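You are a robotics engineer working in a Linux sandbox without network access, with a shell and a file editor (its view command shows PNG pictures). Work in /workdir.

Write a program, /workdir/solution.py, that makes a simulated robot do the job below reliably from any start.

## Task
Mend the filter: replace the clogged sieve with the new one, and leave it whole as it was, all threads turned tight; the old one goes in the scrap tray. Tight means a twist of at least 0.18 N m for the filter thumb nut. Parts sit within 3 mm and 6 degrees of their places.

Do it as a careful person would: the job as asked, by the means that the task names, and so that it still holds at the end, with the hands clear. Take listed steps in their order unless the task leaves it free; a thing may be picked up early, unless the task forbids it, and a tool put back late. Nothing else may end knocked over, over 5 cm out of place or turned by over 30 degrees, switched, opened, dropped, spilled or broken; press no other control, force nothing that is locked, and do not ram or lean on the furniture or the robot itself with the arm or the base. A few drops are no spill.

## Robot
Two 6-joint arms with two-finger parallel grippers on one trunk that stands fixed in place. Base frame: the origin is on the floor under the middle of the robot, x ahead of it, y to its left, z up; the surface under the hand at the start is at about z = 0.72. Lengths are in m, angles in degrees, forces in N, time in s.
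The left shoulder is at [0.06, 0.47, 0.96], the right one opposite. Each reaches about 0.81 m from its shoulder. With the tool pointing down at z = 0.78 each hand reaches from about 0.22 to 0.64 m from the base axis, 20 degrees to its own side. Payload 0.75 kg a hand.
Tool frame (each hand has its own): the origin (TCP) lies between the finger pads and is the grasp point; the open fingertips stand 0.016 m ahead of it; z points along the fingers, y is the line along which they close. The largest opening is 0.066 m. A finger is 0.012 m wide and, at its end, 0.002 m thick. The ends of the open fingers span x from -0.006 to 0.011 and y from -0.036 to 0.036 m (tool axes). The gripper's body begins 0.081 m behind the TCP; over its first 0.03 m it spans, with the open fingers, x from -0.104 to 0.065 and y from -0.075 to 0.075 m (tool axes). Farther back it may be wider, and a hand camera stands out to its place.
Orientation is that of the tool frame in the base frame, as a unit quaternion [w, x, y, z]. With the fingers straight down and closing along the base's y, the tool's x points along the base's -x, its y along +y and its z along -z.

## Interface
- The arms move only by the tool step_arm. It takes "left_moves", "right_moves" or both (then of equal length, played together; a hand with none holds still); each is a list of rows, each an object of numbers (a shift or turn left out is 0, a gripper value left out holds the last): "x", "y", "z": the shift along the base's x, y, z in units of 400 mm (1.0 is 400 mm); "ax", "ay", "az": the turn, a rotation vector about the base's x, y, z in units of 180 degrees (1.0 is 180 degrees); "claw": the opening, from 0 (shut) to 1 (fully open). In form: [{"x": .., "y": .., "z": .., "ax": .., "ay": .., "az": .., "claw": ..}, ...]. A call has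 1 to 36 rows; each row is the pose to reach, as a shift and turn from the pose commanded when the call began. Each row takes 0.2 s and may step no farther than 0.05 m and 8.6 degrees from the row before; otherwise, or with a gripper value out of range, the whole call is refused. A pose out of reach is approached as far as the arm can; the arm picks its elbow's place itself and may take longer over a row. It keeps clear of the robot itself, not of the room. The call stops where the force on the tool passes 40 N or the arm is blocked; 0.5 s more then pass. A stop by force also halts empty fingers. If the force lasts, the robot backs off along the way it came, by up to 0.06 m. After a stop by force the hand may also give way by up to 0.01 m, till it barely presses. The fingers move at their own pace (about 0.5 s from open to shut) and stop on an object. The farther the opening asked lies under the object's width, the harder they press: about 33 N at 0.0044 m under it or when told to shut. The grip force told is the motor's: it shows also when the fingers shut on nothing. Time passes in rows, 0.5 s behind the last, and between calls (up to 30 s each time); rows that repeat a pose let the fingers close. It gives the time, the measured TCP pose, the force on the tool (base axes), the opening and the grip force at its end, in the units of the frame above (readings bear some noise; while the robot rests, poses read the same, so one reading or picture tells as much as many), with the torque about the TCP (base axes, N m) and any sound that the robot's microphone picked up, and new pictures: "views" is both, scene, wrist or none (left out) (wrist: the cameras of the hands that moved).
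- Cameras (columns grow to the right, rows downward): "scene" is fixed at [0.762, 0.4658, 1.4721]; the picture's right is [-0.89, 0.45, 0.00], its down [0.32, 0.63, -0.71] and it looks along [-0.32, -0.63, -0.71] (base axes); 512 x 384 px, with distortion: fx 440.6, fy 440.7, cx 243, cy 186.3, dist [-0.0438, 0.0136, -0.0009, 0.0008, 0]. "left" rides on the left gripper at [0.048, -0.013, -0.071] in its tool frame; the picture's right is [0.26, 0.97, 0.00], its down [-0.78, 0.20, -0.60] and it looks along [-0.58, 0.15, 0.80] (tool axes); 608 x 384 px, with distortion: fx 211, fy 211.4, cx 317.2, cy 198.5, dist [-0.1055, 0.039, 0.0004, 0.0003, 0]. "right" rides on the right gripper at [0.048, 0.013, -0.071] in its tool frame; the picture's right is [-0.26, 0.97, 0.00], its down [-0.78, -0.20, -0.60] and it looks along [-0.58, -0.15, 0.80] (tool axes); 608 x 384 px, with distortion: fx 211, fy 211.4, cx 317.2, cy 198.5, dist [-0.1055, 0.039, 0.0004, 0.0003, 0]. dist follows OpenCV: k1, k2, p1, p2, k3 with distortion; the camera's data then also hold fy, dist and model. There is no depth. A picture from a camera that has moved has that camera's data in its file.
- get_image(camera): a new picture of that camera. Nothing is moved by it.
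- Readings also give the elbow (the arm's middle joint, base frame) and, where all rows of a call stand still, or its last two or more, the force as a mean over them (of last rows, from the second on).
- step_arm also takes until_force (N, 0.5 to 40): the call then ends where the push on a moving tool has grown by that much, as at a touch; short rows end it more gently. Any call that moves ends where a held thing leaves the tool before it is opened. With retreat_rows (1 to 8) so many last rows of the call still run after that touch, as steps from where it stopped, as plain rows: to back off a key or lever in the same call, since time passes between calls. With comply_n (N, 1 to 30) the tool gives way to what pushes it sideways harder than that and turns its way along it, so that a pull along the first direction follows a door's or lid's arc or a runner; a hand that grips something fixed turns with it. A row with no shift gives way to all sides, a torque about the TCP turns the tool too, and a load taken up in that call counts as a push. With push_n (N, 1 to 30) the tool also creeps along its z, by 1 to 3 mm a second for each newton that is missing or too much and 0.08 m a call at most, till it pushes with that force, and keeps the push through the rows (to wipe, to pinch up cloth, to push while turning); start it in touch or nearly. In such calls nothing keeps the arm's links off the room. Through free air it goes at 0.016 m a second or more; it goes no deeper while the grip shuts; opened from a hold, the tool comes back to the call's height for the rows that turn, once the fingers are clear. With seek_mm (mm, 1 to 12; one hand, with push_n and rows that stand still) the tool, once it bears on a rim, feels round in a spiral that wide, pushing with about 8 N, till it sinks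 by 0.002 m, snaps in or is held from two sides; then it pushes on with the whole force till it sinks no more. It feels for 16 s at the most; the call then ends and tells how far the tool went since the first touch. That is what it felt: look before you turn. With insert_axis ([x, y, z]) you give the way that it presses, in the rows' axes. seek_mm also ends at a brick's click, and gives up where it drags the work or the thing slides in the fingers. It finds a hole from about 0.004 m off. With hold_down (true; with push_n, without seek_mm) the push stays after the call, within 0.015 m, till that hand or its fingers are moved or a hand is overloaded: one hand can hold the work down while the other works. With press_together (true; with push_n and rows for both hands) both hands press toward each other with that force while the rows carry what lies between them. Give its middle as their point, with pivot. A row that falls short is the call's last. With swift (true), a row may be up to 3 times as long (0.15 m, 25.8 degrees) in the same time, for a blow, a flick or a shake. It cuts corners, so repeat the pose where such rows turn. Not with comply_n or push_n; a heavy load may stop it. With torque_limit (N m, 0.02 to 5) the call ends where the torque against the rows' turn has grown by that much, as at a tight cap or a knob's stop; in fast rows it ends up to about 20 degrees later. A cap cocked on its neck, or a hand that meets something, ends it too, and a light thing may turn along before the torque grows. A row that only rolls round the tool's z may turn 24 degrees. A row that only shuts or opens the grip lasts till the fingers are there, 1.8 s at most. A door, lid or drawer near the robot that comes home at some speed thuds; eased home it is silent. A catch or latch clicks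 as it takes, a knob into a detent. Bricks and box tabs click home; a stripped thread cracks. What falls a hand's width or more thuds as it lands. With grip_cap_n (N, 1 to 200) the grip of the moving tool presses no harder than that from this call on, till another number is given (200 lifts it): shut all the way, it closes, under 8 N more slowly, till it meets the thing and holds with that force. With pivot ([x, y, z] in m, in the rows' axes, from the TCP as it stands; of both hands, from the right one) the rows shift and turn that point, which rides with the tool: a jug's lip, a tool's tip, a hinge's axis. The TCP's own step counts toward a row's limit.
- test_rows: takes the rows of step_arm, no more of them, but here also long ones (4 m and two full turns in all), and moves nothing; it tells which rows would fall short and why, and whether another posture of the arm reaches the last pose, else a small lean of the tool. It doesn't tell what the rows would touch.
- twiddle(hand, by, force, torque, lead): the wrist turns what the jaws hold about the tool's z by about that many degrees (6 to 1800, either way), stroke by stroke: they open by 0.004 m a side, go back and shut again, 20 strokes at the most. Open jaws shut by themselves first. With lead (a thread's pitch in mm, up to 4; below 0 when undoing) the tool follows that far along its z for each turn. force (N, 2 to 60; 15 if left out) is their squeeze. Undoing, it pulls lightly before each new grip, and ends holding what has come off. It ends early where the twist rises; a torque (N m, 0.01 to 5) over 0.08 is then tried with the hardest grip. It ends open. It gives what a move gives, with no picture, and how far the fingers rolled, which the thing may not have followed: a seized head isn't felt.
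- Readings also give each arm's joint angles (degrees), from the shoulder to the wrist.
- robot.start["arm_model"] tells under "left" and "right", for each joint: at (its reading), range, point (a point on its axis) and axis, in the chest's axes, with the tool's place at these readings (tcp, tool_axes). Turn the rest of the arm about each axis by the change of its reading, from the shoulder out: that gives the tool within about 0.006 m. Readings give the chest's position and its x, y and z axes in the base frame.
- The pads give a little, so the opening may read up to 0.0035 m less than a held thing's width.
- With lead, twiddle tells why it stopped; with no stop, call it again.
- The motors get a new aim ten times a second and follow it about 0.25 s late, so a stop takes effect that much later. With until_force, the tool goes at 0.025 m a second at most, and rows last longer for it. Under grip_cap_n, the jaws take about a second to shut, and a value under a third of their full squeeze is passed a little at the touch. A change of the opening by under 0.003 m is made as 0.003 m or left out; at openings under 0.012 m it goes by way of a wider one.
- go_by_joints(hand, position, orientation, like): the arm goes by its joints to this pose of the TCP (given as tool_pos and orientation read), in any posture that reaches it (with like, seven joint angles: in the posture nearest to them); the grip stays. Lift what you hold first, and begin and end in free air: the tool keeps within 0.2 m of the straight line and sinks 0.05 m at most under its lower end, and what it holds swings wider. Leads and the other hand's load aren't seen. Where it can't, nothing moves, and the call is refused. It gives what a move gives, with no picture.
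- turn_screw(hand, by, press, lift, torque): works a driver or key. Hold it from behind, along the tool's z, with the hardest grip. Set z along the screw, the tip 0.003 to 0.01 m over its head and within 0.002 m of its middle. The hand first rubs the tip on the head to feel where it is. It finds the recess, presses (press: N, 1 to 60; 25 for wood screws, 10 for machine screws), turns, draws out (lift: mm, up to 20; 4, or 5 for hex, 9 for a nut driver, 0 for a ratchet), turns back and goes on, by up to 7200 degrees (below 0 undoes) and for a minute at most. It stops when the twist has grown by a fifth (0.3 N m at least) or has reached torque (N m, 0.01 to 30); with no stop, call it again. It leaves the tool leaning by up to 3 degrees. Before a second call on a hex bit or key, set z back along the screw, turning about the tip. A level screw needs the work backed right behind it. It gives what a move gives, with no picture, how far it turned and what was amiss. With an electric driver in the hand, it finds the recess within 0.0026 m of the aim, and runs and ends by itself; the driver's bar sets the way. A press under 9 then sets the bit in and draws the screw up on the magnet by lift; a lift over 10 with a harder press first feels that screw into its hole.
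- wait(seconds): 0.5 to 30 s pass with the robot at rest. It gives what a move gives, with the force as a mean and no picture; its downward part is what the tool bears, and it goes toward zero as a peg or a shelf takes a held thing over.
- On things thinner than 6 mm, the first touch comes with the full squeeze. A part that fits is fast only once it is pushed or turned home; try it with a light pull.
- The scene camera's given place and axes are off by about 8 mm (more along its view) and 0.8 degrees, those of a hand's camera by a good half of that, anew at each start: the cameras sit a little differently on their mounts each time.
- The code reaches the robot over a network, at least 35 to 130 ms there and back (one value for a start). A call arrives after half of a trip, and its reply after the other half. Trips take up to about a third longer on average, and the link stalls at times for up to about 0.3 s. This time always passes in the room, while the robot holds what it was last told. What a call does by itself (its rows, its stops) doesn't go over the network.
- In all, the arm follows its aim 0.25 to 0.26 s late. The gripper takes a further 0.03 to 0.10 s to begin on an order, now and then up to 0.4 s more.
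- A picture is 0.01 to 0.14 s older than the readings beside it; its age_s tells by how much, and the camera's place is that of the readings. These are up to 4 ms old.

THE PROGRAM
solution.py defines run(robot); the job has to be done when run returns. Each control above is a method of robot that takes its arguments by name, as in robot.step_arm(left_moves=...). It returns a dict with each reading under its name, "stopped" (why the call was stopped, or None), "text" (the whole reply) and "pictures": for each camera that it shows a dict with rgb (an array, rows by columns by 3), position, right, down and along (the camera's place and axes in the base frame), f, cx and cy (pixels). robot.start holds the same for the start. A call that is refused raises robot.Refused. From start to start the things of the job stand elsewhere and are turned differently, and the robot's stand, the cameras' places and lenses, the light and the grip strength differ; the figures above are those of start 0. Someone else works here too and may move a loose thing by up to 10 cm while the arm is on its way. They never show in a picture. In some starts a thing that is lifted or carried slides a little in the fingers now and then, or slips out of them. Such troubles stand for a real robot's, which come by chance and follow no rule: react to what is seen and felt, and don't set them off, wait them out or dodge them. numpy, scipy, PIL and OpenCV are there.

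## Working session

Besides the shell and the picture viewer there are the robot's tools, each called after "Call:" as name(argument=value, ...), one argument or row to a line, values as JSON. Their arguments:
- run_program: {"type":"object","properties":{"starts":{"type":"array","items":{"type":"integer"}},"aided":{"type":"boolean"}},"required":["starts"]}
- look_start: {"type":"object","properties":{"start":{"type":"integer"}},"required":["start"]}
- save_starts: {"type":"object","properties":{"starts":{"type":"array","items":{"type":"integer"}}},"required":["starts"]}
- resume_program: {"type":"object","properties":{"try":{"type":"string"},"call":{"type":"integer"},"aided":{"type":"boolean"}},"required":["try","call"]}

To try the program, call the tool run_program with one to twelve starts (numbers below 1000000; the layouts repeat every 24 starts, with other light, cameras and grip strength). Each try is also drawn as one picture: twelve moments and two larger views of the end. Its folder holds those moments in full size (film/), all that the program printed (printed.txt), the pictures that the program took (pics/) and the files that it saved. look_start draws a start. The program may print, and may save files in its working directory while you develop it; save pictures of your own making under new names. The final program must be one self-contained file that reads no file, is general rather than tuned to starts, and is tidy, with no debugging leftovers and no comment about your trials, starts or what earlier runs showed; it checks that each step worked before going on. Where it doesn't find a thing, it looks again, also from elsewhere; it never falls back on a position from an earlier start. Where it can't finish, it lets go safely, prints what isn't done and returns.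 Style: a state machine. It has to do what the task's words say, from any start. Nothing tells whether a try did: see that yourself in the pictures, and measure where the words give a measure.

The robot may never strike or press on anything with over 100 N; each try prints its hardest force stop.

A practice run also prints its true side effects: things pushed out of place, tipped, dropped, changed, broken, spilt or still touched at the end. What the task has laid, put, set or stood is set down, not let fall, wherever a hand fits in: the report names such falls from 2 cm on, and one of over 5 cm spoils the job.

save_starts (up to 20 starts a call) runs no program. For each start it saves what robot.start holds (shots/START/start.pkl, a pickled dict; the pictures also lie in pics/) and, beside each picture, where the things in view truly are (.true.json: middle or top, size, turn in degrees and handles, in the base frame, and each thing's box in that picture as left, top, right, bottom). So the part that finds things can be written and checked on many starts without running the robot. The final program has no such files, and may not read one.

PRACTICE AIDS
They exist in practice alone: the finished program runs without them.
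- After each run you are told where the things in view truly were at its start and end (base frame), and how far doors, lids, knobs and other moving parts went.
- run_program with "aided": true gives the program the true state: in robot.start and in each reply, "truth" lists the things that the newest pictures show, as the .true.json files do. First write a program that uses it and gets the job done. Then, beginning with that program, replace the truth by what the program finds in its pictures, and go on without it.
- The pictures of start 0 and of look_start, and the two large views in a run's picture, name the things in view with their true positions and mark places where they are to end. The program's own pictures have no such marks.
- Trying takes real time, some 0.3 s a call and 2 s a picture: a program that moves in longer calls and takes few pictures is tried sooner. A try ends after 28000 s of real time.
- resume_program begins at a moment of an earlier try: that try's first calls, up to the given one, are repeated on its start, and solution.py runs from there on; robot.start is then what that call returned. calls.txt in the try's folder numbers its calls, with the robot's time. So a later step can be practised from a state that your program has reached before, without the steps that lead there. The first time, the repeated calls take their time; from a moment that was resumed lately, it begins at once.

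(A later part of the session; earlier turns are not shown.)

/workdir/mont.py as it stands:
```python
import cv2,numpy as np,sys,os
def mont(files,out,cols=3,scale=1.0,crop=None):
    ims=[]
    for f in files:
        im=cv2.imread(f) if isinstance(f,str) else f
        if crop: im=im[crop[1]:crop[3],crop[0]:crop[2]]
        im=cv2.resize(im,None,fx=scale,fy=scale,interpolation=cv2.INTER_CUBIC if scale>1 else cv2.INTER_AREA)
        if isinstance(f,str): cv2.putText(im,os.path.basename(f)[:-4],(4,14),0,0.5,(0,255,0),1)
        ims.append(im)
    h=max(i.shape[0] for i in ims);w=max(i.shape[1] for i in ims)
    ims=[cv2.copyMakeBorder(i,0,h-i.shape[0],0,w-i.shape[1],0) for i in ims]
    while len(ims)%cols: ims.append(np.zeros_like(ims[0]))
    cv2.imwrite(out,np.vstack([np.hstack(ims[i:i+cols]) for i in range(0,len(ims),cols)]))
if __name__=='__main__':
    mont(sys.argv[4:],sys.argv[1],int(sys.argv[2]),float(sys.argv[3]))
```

View /workdir/tmp/a.png

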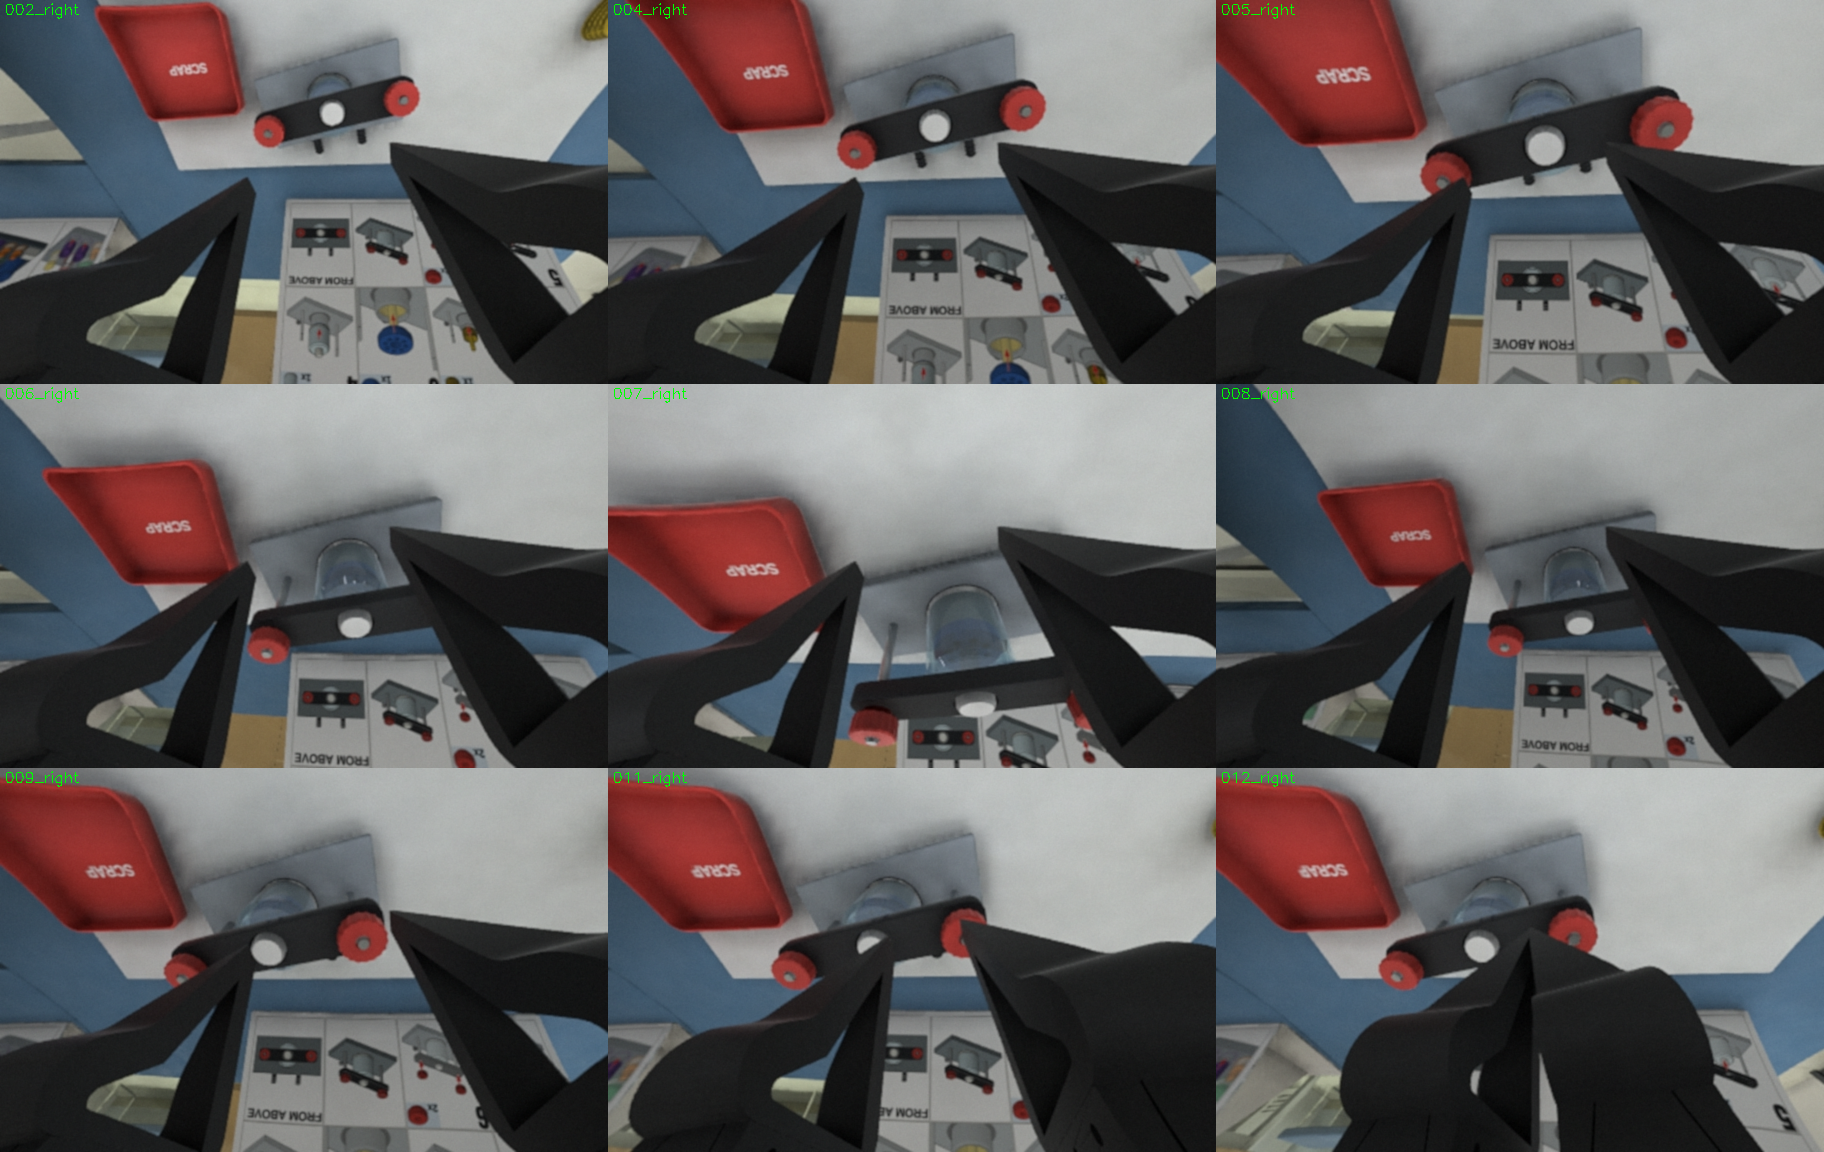

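View /workdir/tmp/b.png

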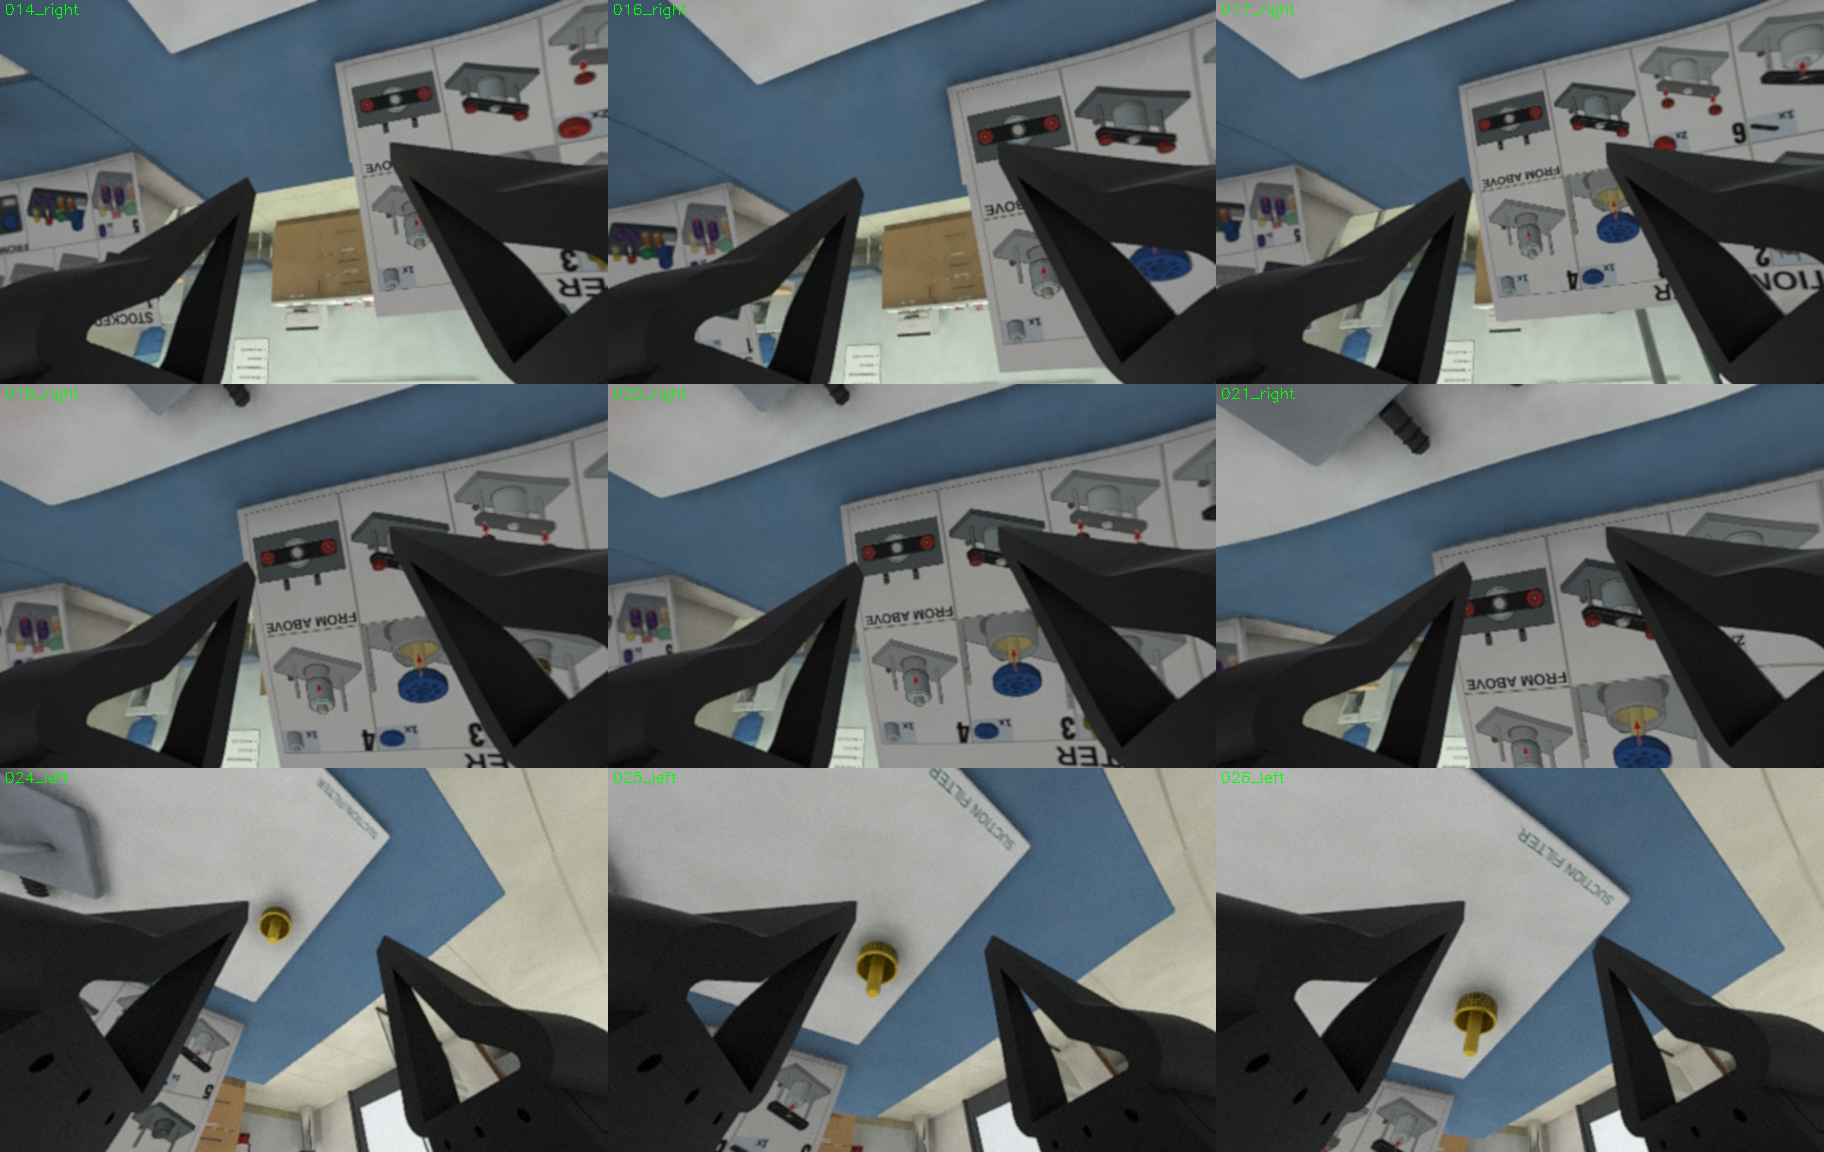

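```bash
cd /workdir; mkdir -p dev; cat > dev/kin0.py <<'EOF'
import pickle,json,numpy as np
from scipy.spatial.transform import Rotation as Rot
np.set_printoptions(precision=4,suppress=True,linewidth=150)
st=pickle.load(open('/workdir/shots/0/start.pkl','rb'))
log=pickle.load(open('/workdir/runs/003_start0/log.pkl','rb'))
def q2R(q): return Rot.from_quat([q[1],q[2],q[3],q[0]]).as_matrix()
def fk(m,q):
    p=np.array(m['tcp']);R=np.array(m['tool_axes']).T
    for j in range(6,-1,-1):
        if j==2: continue
        a=np.array(m['axis'][j]);a/=np.linalg.norm(a);Q=Rot.from_rotvec(a*np.radians(q[j]-m['at'][j])).as_matrix();c=np.array(m['point'][j])
        p=Q@(p-c)+c;R=Q@R
    return p+[0,0,0.96],R
for o in log[::2]:
    for h in ('left','right'):
        p,R=fk(st['arm_model'][h],o[h+'_joint angles'])
        print(h,(p-o[h+'_tool_pos'])*1000,Rot.from_matrix(R@q2R(o[h+'_orientation']).T).as_rotvec(degrees=True),end=' | ')
    print()
for h in ('left','right'):
  for s in (0,1,2):
    m=pickle.load(open(f'/workdir/shots/{s}/start.pkl','rb'))['arm_model'][h]
    P=[np.array(x) for x in m['point']];A=[np.array(x) for x in m['axis']]
    out=[]
    for k in range(7):
        p=P[k];a=A[k]
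        for j in range(k-1,-1,-1):
            if j==2: continue
            Q=Rot.from_rotvec(A[j]/np.linalg.norm(A[j])*np.radians(-m['at'][j])).as_matrix();p=Q@(p-P[j])+P[j];a=Q@a
        out.append((p,a))
    if s==0:
        for x in out: print(x)
    print(h,fk(m,[0]*7)[0],fk(m,[0]*7)[1].ravel())
for s in range(24):
    t=json.load(open(f'/workdir/shots/{s}/pics/000_scene.true.json'))['things']
    r=[]
    for n in ('filter thumb nut','filter dome','new sieve','scrap tray'):
        for th in t:
            if th['name']==n and 'centre' in th:
                c=th['centre'];r.append('%s L%.3f R%.3f'%(n.split()[-1],np.hypot(c[0]-.06,c[1]-.47),np.hypot(c[0]-.06,c[1]+.47)))
    print(s,' | '.join(r))
EOF
python3 dev/kin0.py
```

```text
left [ 0.1146 -0.0727  0.0131] [-0.0268  0.0671 -0.0377] | right [-0.3256  0.3236 -0.3292] [0.0281 0.0147 0.0614] | 
left [ 0.2481 -0.1395  0.6732] [-0.0713 -0.0224 -0.0377] | right [-0.4745  0.0595 -0.1799] [-0.0766  0.0083  0.07  ] | 
left [-0.2447 -0.1437  0.06  ] [-0.0268  0.0671 -0.0377] | right [-0.2813 -0.0855 -0.1992] [-0.0327 -0.0085 -0.0013] | 
left [-0.1447 -0.2437  0.06  ] [-0.0268  0.0671 -0.0377] | right [ 0.039   0.0581 -0.0342] [-0.0375  0.0825 -0.0478] | 
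left [-0.2114 -0.3105  0.6192] [-0.0713 -0.0224 -0.0377] | right [0.107  0.056  0.0121] [ 0.0048 -0.0763  0.0614] | 
left [-0.2068  0.3727 -0.0939] [-0.0268  0.0671  0.0623] | right [ 0.3894 -0.0038 -0.2102] [ 0.0341  0.0063 -0.0176] | 
left [-0.1738  0.3059  0.4644] [-0.0713 -0.0224  0.0623] | right [-0.276   0.1206 -0.4023] [0.0059 0.0041 0.1214] | 
left [0.1262 0.0059 0.2644] [-0.0713 -0.0224  0.0623] | right [-0.4358  0.38   -0.3575] [0.062  0.0448 0.0202] | 
left [ 0.2743 -0.3352  0.1953] [ 0.0445 -0.0948 -0.0544] | right [-0.086   0.5207  0.0488] [ 0.0111  0.0137 -0.0122] | 
left [-0.031  -0.3256 -0.1127] [-0.0284 -0.037   0.0255] | right [-0.1208  0.0477 -0.2286] [-0.0266  0.1063 -0.1122] | 
(array([ 0.06 ,  0.47 , -0.048]), array([ 0.,  0., -1.]))
(array([ 0.06,  0.47, -0.  ]), array([-0.0001,  1.    ,  0.    ]))
(array([ 0.06,  0.47, -0.  ]), array([0., 0., 0.]))
(array([0.1196, 0.47  , 0.3   ]), array([-0.0001,  1.    ,  0.    ]))
(array([0.1195, 0.47  , 0.5   ]), array([ 0.    ,  0.    , -1.0001]))
(array([0.1195, 0.47  , 0.6   ]), array([-0.,  1.,  0.]))
(array([0.1194, 0.47  , 0.7048]), array([ 0.,  0., -1.]))
left [0.1194 0.47   1.7598] [ 1.      0.0009 -0.0008 -0.0008  1.     -0.      0.0008 -0.      1.    ]
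left [0.1195 0.47   1.7598] [ 1.      0.0008 -0.0008 -0.0008  1.     -0.      0.0008 -0.      1.    ]
left [0.1194 0.4701 1.7598] [ 1.      0.0008 -0.0009 -0.0008  1.      0.0001  0.0009 -0.0001  1.    ]
(array([ 0.06  , -0.47  , -0.0481]), array([0., 0., 1.]))
(array([ 0.06, -0.47, -0.  ]), array([0.0001, 1.    , 0.    ]))
(array([ 0.06, -0.47, -0.  ]), array([0., 0., 0.]))
(array([ 0.1195, -0.47  ,  0.3   ]), array([ 0.0001,  1.    , -0.    ]))
(array([ 0.1195, -0.4699,  0.4999]), array([0., 0., 1.]))
(array([ 0.1195, -0.47  ,  0.6   ]), array([ 0.0001,  1.0001, -0.0001]))
(array([ 0.1195, -0.47  ,  0.7047]), array([0., 0., 1.]))
right [ 0.1195 -0.47    1.7597] [ 1.     -0.0008 -0.0008  0.0007  1.      0.      0.0007 -0.0001  1.    ]
right [ 0.1195 -0.4699  1.7598] [ 1.     -0.0007 -0.0007  0.0007  1.      0.      0.0006 -0.0001  1.    ]
right [ 0.1194 -0.47    1.7598] [ 1.     -0.0008 -0.0009  0.0008  1.      0.0001  0.0009 -0.0001  1.    ]
0 nut L0.702 R0.610 | nut L0.747 R0.495 | dome L0.722 R0.552 | sieve L0.666 R0.830 | tray L0.731 R0.376
1 nut L0.598 R0.653 | nut L0.621 R0.533 | dome L0.607 R0.593 | sieve L0.704 R0.875 | tray L0.785 R0.628
2 nut L0.573 R0.641 | nut L0.596 R0.522 | dome L0.581 R0.581 | sieve L0.687 R0.837 | tray L0.742 R0.383
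3 nut L0.522 R0.803 | nut L0.578 R0.696 | dome L0.548 R0.750 | sieve L0.355 R0.938 | tray L0.670 R0.599
4 nut L0.674 R0.569 | nut L0.715 R0.451 | dome L0.693 R0.510 | sieve L0.686 R0.796 | tray L0.776 R0.344
5 nut L0.607 R0.587 | nut L0.649 R0.467 | dome L0.626 R0.527 | sieve L0.697 R0.792 | tray L0.773 R0.338
6 nut L0.613 R0.598 | nut L0.671 R0.482 | dome L0.640 R0.540 | sieve L0.628 R0.824 | tray L0.777 R0.385
7 nut L0.574 R0.814 | nut L0.621 R0.706 | dome L0.595 R0.760 | sieve L0.414 R0.954 | tray L0.683 R0.591
8 nut L0.583 R0.612 | nut L0.581 R0.501 | dome L0.579 R0.556 | sieve L0.624 R0.830 | tray L0.736 R0.378
9 nut L0.627 R0.630 | nut L0.636 R0.512 | dome L0.629 R0.571 | sieve L0.675 R0.847 | tray L0.691 R0.393
10 nut L0.612 R0.570 | nut L0.583 R0.477 | dome L0.595 R0.522 | sieve L0.638 R0.784 | tray L0.717 R0.330
11 nut L0.518 R0.789 | nut L0.590 R0.690 | dome L0.552 R0.738 | sieve L0.337 R0.919 | tray L0.665 R0.574
12 nut L0.511 R0.768 | nut L0.585 R0.668 | dome L0.546 R0.717 | sieve L0.387 R0.948 | tray L0.650 R0.563
13 nut L0.647 R0.534 | nut L0.693 R0.414 | dome L0.667 R0.474 | sieve L0.606 R0.749 | tray L0.742 R0.294
14 nut L0.679 R0.625 | nut L0.716 R0.507 | dome L0.695 R0.565 | sieve L0.686 R0.841 | tray L0.757 R0.390
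15 nut L0.491 R0.775 | nut L0.557 R0.668 | dome L0.521 R0.721 | sieve L0.330 R0.929 | tray L0.640 R0.560
16 nut L0.486 R0.765 | nut L0.571 R0.671 | dome L0.526 R0.717 | sieve L0.351 R0.936 | tray L0.648 R0.565
17 nut L0.657 R0.627 | nut L0.671 R0.506 | dome L0.661 R0.566 | sieve L0.667 R0.836 | tray L0.745 R0.383
18 nut L0.682 R0.626 | nut L0.685 R0.507 | dome L0.681 R0.566 | sieve L0.643 R0.838 | tray L0.705 R0.383
19 nut L0.718 R0.621 | nut L0.641 R0.539 | dome L0.678 R0.578 | sieve L0.652 R0.847 | tray L0.729 R0.394
20 nut L0.604 R0.580 | nut L0.616 R0.465 | dome L0.607 R0.522 | sieve L0.632 R0.790 | tray L0.721 R0.335
21 nut L0.528 R0.785 | nut L0.610 R0.697 | dome L0.568 R0.740 | sieve L0.410 R0.957 | tray L0.671 R0.584
22 nut L0.586 R0.568 | nut L0.643 R0.448 | dome L0.612 R0.508 | sieve L0.671 R0.779 | tray L0.767 R0.325
23 nut L0.600 R0.639 | nut L0.573 R0.534 | dome L0.583 R0.586 | sieve L0.663 R0.844 | tray L0.688 R0.389
```

```bash
cd /workdir; cat > dev/kin.py <<'EOF'
import numpy as np
from scipy.spatial.transform import Rotation as Rot
np.set_printoptions(precision=4,suppress=True,linewidth=170)
SH={'left':np.array([0.06,0.47,0.96]),'right':np.array([0.06,-0.47,0.96])}
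UP=np.array([0.0595,0,0.3]);LU=np.linalg.norm(UP);AU=np.arctan2(UP[0],UP[2]);LF=0.3;LH=0.1998
DOWN=np.diag([-1.,1,-1])
def q2R(q): return Rot.from_quat([q[1],q[2],q[3],q[0]]).as_matrix()
def R2q(R):
    q=Rot.from_matrix(R).as_quat();return [float(q[3]),float(q[0]),float(q[1]),float(q[2])]
def Rz(d):
    c,s=np.cos(np.radians(d)),np.sin(np.radians(d));return np.array([[c,-s,0],[s,c,0],[0,0,1]])
def Ry(d):
    c,s=np.cos(np.radians(d)),np.sin(np.radians(d));return np.array([[c,0,s],[0,1,0],[-s,0,c]])
def Rx(d):
    c,s=np.cos(np.radians(d)),np.sin(np.radians(d));return np.array([[1,0,0],[0,c,-s],[0,s,c]])
def rv(R): return Rot.from_matrix(R).as_rotvec(degrees=True)
def vr(v): return Rot.from_rotvec(v,degrees=True).as_matrix()
def fk(h,q):
    A=Rz(q[0])@Ry(q[1]);B=A@Ry(q[2]);R=B@Rz(q[3])@Ry(q[4])@Rz(q[5])
    return SH[h]+A@UP+B[:,2]*LF+R[:,2]*LH,R
def ik(h,p,R):
    w=np.array(p)-R[:,2]*LH-SH[h];q1=np.degrees(np.arctan2(w[1],w[0]));r=np.hypot(w[0],w[1]);d=np.hypot(r,w[2])
    b=np.arccos(np.clip((d*d-LU*LU-LF*LF)/(2*LU*LF),-1,1))
    a=np.arctan2(r,w[2])-np.arctan2(LF*np.sin(b),LU+LF*np.cos(b))
    q2=np.degrees(a-AU);q3=np.degrees(b+AU)
    M=(Rz(q1)@Ry(q2+q3)).T@R
    return np.array([q1,q2,q3,np.degrees(np.arctan2(M[1,2],M[0,2])),np.degrees(np.arccos(np.clip(M[2,2],-1,1))),np.degrees(np.arctan2(M[2,1],-M[2,0]))])
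def jq(o,h):
    q=np.array(o[h+'_joint angles'])[[0,1,3,4,5,6]]
    return q*([-1,1,1,-1,1,-1] if h=='left' else 1)
def pose(o,h): return np.array(o[h+'_tool_pos']),q2R(o[h+'_orientation'])
def jac(h,q):
    p,R=fk(h,q);J=np.zeros((6,6))
    for j in range(6):
        d=np.zeros(6);d[j]=1e-3;p2,R2=fk(h,q+d);J[:3,j]=(p2-p)/np.radians(1e-3);J[3:,j]=rv(R2@R.T)/1e-3
    return J
def row(p0,R0,p,R,claw=None):
    a=(p-p0)/0.4;b=rv(R@R0.T)/180
    r=dict(x=a[0],y=a[1],z=a[2],ax=b[0],ay=b[1],az=b[2])
    if claw is not None: r['claw']=claw
    return {k:float(v) for k,v in r.items()}
EOF
cat > solution.py <<'EOF'
import sys,pickle
sys.path.insert(0,'/workdir/dev')
from kin import *
def run(robot):
    h='right';log=[]
    robot.go_by_joints(hand='left',position=[0.35,0.35,1.0],orientation=R2q(DOWN))
    for P in ([0.45,-0.1,0.92],[0.40,-0.2,0.92]):
        R=Rz(40)@DOWN
        o=robot.go_by_joints(hand=h,position=P,orientation=R2q(R))
        qc=ik(h,P,R)
        print('gbj',qc,jq(o,h),ik(h,*pose(o,h)))
        def mv(dq,hold=0,tag=''):
            nonlocal qc
            p0,R0=fk(h,qc);qc=qc+dq;p,R=fk(h,qc)
            o=robot.step_arm(right_moves=[row(p0,R0,p,R)]*(1+hold))
            log.append((tag,qc.copy(),o))
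        for j in range(6):
            for s in [1]*7+[-1]*14+[1]*10+[-1]*3:
                d=np.zeros(6);d[j]=s*0.3;mv(d,tag=j)
        for k in range(3):
            o=robot.wait(seconds=3);log.append(('w',qc.copy(),o))
    pickle.dump(log,open('log.pkl','wb'))
EOF
```

```text
(no output)
```

Call:
run_program(
  starts=[13],
)

```text
start 13: the program ran to its end; ended at 347 s after 417 calls; force stops 0; side effects: none; picture: runs/004_start13/film.png
truly, at the start (base frame, m): filter housing middle [0.385, -0.124, 0.78], turned -130.0 degrees; new sieve middle [0.542, 0.103, 0.755], turned -132.0 degrees; baffle ring middle [0.377, -0.117, 0.775], turned -130.0 degrees; filter dome middle [0.377, -0.117, 0.782], turned -130.0 degrees; clamp bar middle [0.377, -0.117, 0.81], turned -130.0 degrees; filter thumb nut middle [0.415, -0.071, 0.823], turned -130.0 degrees; filter thumb nut middle [0.339, -0.164, 0.823], turned -130.0 degrees; scrap tray top [0.251, -0.247, 0.732], turned -132.0 degrees; filter service board middle [0.381, -0.074, 0.724], turned -132.0 degrees; scrap tray middle [0.251, -0.247, 0.74], turned -132.0 degrees; filter leaflet middle [0.616, -0.279, 0.853], turned -131.0 degrees
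truly, at the end (base frame, m): filter housing middle [0.385, -0.124, 0.78], turned -130.0 degrees; new sieve middle [0.542, 0.103, 0.755], turned -132.0 degrees; baffle ring middle [0.377, -0.117, 0.775], turned -130.0 degrees; filter dome middle [0.377, -0.117, 0.782], turned -130.0 degrees; clamp bar middle [0.377, -0.117, 0.81], turned -130.0 degrees; filter thumb nut middle [0.415, -0.071, 0.823], turned -130.0 degrees; filter thumb nut middle [0.339, -0.164, 0.823], turned -130.0 degrees; scrap tray top [0.251, -0.247, 0.732], turned -132.0 degrees; filter service board middle [0.381, -0.074, 0.724], turned -132.0 degrees; scrap tray middle [0.251, -0.247, 0.74], turned -132.0 degrees; filter leaflet middle [0.616, -0.279, 0.853], turned -131.0 degrees
gbj [43.4926 40.2274 55.6691  0.     84.1035  3.4926] [43.4 40.7 56.8  0.  84.3  3.7] [43.3663 40.7093 56.8169  0.0109 84.2187  3.7414]
gbj [38.4537 18.8255 91.6521  0.     69.5225 -1.5463] [38.8 20.6 91.6 -0.1 69.7 -1.2] [38.7115 20.6216 91.5722  0.0096 69.6173 -1.2778]
```

```bash
cd /workdir; python3 -c "import matplotlib" ; cat > dev/a1.py <<'EOF'
import sys,pickle
sys.path.insert(0,'/workdir/dev')
from kin import *
np.set_printoptions(precision=2,suppress=True,linewidth=250)
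log=pickle.load(open('/workdir/runs/004_start13/log.pkl','rb'))
for blk in (0,1):
    L=log[blk*207:(blk+1)*207]
    for j in range(6):
        E=[];T=[]
        for tag,qc,o in L:
            if tag==j:
                q=ik('right',*pose(o,'right'))
                E.append((qc-q)[j]); T.append((jac('right',q).T@np.r_[o['right_contact_force'],o['right_moment']])[j])
        print('j',j,'e',np.array(E)); print('    t',np.array(T))
    for tag,qc,o in L[-4:]: print(tag,qc-ik('right',*pose(o,'right')),o['time_s'])
EOF
python3 dev/a1.py
```

```text
j 0 e [ 0.34  0.44  0.43  0.46  0.13  0.39  0.37  0.1  -0.24 -0.3  -0.27 -0.38 -0.26 -0.3  -0.6  -0.38 -0.31 -0.21 -0.42 -0.32 -0.36 -0.05  0.24  0.34  0.47  0.18  0.25  0.42  0.32  0.24  0.41  0.09 -0.18 -0.29]
    t [-0.29 -0.31  0.04 -0.05  0.18 -0.56 -0.15  0.2  -0.12  0.74  0.1   0.21  0.07  0.16  0.37 -0.16 -0.02  0.17  0.5   0.42  0.2   0.06 -0.25  0.04 -0.5  -0.37 -0.18 -0.22 -0.31 -0.04 -0.13  0.02 -0.21  0.2 ]
j 1 e [-0.77 -0.5  -0.55 -0.44 -0.8  -0.47 -0.48 -0.9  -1.14 -1.46 -1.79 -2.02 -2.18 -2.37 -2.34 -2.63 -2.45 -2.31 -2.05 -2.01 -2.17 -1.79 -1.49 -1.34 -0.97 -0.66 -0.48 -0.33 -0.25 -0.11 -0.43 -0.75 -1.08 -1.29]
    t [ 1.75 -1.23  0.    0.59  0.59 -1.95  0.67  0.82  1.53  1.65 -0.84  2.08 -0.54  0.71 -0.32  1.27  1.73  0.02 -0.53 -0.36 -0.13 -1.28  1.42  1.   -0.96  0.26 -0.46 -1.13 -1.61 -1.84  0.32  1.64  1.41 -0.66]
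j 2 e [-0.58 -0.21 -0.18 -0.63 -0.59 -0.57 -0.45 -0.69 -0.98 -0.23 -0.52 -0.65 -0.73 -1.04 -0.85 -1.09 -1.15 -1.04 -1.13 -0.41 -0.33 -0.19 -0.75 -0.45 -0.12 -0.7  -0.54 -0.19  0.   -0.28 -0.39 -0.66 -0.86 -1.05]
    t [-3.49 -2.52 -2.54  0.65 -3.05 -2.85  2.2   2.9   1.06  2.91 -1.47 -2.12  3.09 -1.03  2.89 -0.15  1.77  2.16  2.93  3.49  3.76 -2.43 -3.31 -2.54 -0.93 -2.95 -2.72 -0.9  -1.75 -2.78 -3.    2.65 -0.92  2.74]
j 3 e [ 0.26 -0.07  0.33 -0.04  0.29 -0.07  0.24 -0.02 -0.16 -0.05 -0.35  0.02 -0.11 -0.21 -0.22 -0.35  0.12 -0.18 -0.21 -0.31 -0.2   0.11  0.41  0.13  0.33  0.59  0.18  0.46  0.2   0.5   0.18  0.11 -0.19 -0.17]
    t [ 0.02  0.08 -0.12 -0.12 -0.08 -0.05  0.06 -0.1  -0.09  0.31  0.    0.04  0.1   0.13  0.06  0.24  0.06  0.13  0.16  0.12  0.06  0.17 -0.17  0.22 -0.1  -0.23  0.   -0.21 -0.06 -0.17 -0.02  0.1  -0.12  0.2 ]
j 4 e [ 0.61  0.31  0.35 -0.18  0.12  0.24  0.41  0.1   0.13 -0.27  0.08 -0.5  -0.65  0.15 -0.12 -0.15  0.04  0.18 -0.12  0.05  0.17  0.72  0.17  0.29  0.33  0.04  0.46  0.66  0.02  0.32  0.02 -0.38 -0.23 -0.22]
    t [-1.96  0.07 -1.02  2.12 -0.12  0.25  0.36  0.3   0.07  2.2  -1.23  2.16  2.46 -0.37  1.03 -0.28 -1.9  -1.89 -0.7  -0.43 -2.   -2.19  0.33  0.66  1.9   2.01 -0.18 -0.1   1.6  -0.93  1.76  2.24  0.8   0.08]
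j 5 e [ 0.31  0.41  0.31  0.36  0.45  0.35  0.28 -0.02 -0.3  -0.53 -0.16 -0.47 -0.43 -0.22 -0.26 -0.35 -0.4  -0.42 -0.4  -0.31 -0.65 -0.37 -0.06  0.24  0.4   0.59  0.56 -0.03  0.3   0.38  0.12 -0.14 -0.1  -0.4 ]
    t [ 0.   -0.09 -0.07 -0.09 -0.11 -0.06 -0.08 -0.11 -0.02  0.12  0.08  0.03  0.05  0.09  0.11  0.1   0.06  0.12  0.06  0.09  0.1   0.09 -0.02  0.   -0.08 -0.06 -0.09 -0.07  0.04 -0.12 -0.09 -0.02  0.06  0.06]
5 [-0.02 -1.07 -0.64  0.03  0.07 -0.4 ] 163.8
w [-0.02 -1.05 -0.67  0.03  0.08 -0.4 ] 167.4
w [-0.02 -1.01 -0.73  0.03  0.1  -0.4 ] 171.0
w [-0.03 -1.01 -0.71  0.03  0.08 -0.26] 174.6
j 0 e [-0.02  0.28  0.3   0.25  0.29  0.47  0.3  -0.08 -0.24 -0.23 -0.53 -0.32 -0.4  -0.16 -0.41 -0.41 -0.59 -0.23 -0.3  -0.39 -0.5  -0.18  0.15  0.35  0.33  0.34  0.34  0.53  0.32  0.37  0.37  0.05 -0.26 -0.5 ]
    t [ 0.26 -0.38 -0.44 -0.19 -0.49 -0.08 -0.53  0.22  0.29 -0.07  0.09  0.69  0.36 -0.15  0.23 -0.22  0.57  0.3   0.11  0.66  0.44  0.21 -0.14 -0.05 -0.45 -0.28  0.13 -0.35 -0.45 -0.84 -0.48  0.01  0.07  0.67]
j 1 e [-0.98 -0.69 -0.42 -0.45 -0.5  -0.26 -0.35 -0.59 -0.92 -1.23 -1.53 -1.64 -1.61 -1.84 -1.58 -1.91 -1.69 -2.02 -1.66 -1.78 -1.55 -1.29 -0.97 -0.72 -0.46 -0.27 -0.33 -0.25 -0.23 -0.14 -0.2  -0.57 -0.92 -1.17]
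    t [-0.17  0.23 -0.31 -0.21 -0.28 -0.88 -0.59  0.08  0.37  0.9   0.98  1.35  0.97  1.9   0.61  2.04  0.95  1.66  1.33  1.42  0.68  0.21 -0.74 -0.59 -0.6  -1.42 -0.86 -0.88 -0.68 -0.77 -0.99  0.22 -0.56  0.53]
j 2 e [-0.17  0.07 -0.14 -0.16 -0.04 -0.38  0.03 -0.38 -0.71 -0.81 -0.63 -0.75 -0.71 -0.88 -0.51 -0.93 -0.99 -1.16 -1.18 -1.29 -0.91 -0.66 -0.63 -0.33 -0.32 -0.1  -0.48 -0.41 -0.15 -0.31 -0.24 -0.61 -0.8  -0.91]
    t [-2.41 -1.77 -2.48 -2.62 -1.62 -2.73 -1.64  1.6   1.67  2.04  1.7   0.84  2.38  1.59  1.29  1.87 -0.04  2.19  1.7   1.79  2.24 -1.74 -2.91 -1.52 -2.42 -1.81 -2.12 -2.18 -2.31 -2.75 -2.34 -0.01  1.34  2.12]
j 3 e [ 0.22  0.2   0.43  0.34  0.37  0.28  0.58  0.16 -0.1  -0.39 -0.19 -0.1  -0.01 -0.   -0.15  0.06 -0.24  0.   -0.11  0.02 -0.2   0.14  0.17  0.12  0.3   0.25  0.16  0.19  0.26  0.45  0.27 -0.18  0.18 -0.12]
    t [-0.13  0.03 -0.16  0.09  0.   -0.05 -0.02  0.01  0.23  0.33  0.12  0.04  0.37 -0.02  0.02 -0.04  0.13 -0.2   0.27 -0.08  0.29 -0.05  0.02 -0.18 -0.    0.1   0.15 -0.16  0.   -0.21 -0.04  0.1  -0.2   0.17]
j 4 e [ 0.06 -0.07  0.18  0.38  0.34  0.36  0.27  0.26 -0.11  0.03 -0.28  0.13 -0.19  0.1  -0.07 -0.07 -0.24  0.02 -0.34 -0.09 -0.41 -0.11  0.21  0.41  0.46  0.1   0.43  0.25  0.11  0.08  0.4   0.1  -0.34 -0.22]
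    t [-0.56 -0.12 -0.31 -0.46 -0.43 -0.67 -0.38  0.08 -0.14 -0.76 -0.16 -0.68 -0.22 -0.01  0.75  0.16  0.76  0.24  1.58  0.04  0.92  0.25 -0.35 -0.08 -1.31 -0.31 -1.3  -0.6  -0.57 -0.27 -0.6   0.19  1.04  0.55]
j 5 e [-0.03  0.27  0.34  0.32  0.36  0.43  0.53  0.23 -0.07 -0.39 -0.42 -0.72 -0.27 -0.29 -0.59 -0.36 -0.13 -0.43 -0.44 -0.63 -0.58 -0.15  0.34  0.41  0.39  0.23  0.28  0.22  0.07  0.33  0.31  0.01 -0.29 -0.37]
    t [-0.07 -0.05 -0.08 -0.07 -0.05 -0.06 -0.04 -0.04 -0.05  0.01  0.13  0.12  0.07  0.15  0.1   0.06  0.12  0.11  0.08  0.14  0.1   0.13  0.04 -0.08 -0.08 -0.09 -0.08 -0.06 -0.09 -0.08 -0.05 -0.05 -0.05  0.11]
5 [-0.08 -0.8  -0.55  0.07  0.12 -0.37] 336.0
w [-0.08 -0.8  -0.55  0.07  0.12 -0.33] 339.6
w [-0.08 -0.8  -0.55  0.07  0.12 -0.33] 343.2
w [-0.08 -0.8  -0.55  0.07  0.12 -0.33] 346.7Traceback (most recent call last):
  File "<string>", line 1, in <module>
    import matplotlib
ModuleNotFoundError: No module named 'matplotlib'
```

```bash
cd /workdir; python3 -c "
from mont import *
d='runs/003_start0/pics/'
a=cv2.imread(d+'005_right.png')[10:220,190:500][::-1,::-1];b=cv2.imread(d+'007_right.png')[150:370,220:530][::-1,::-1]
c=cv2.imread(d+'021_right.png')[130:384,200:560][::-1,::-1];e=cv2.imread(d+'026_left.png')[200:305,200:340][::-1,::-1]
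mont([a,b,c,cv2.resize(e,None,fx=2,fy=2,interpolation=cv2.INTER_CUBIC)],'tmp/a.png',2,2.6)"
```

```text
(no output)
```

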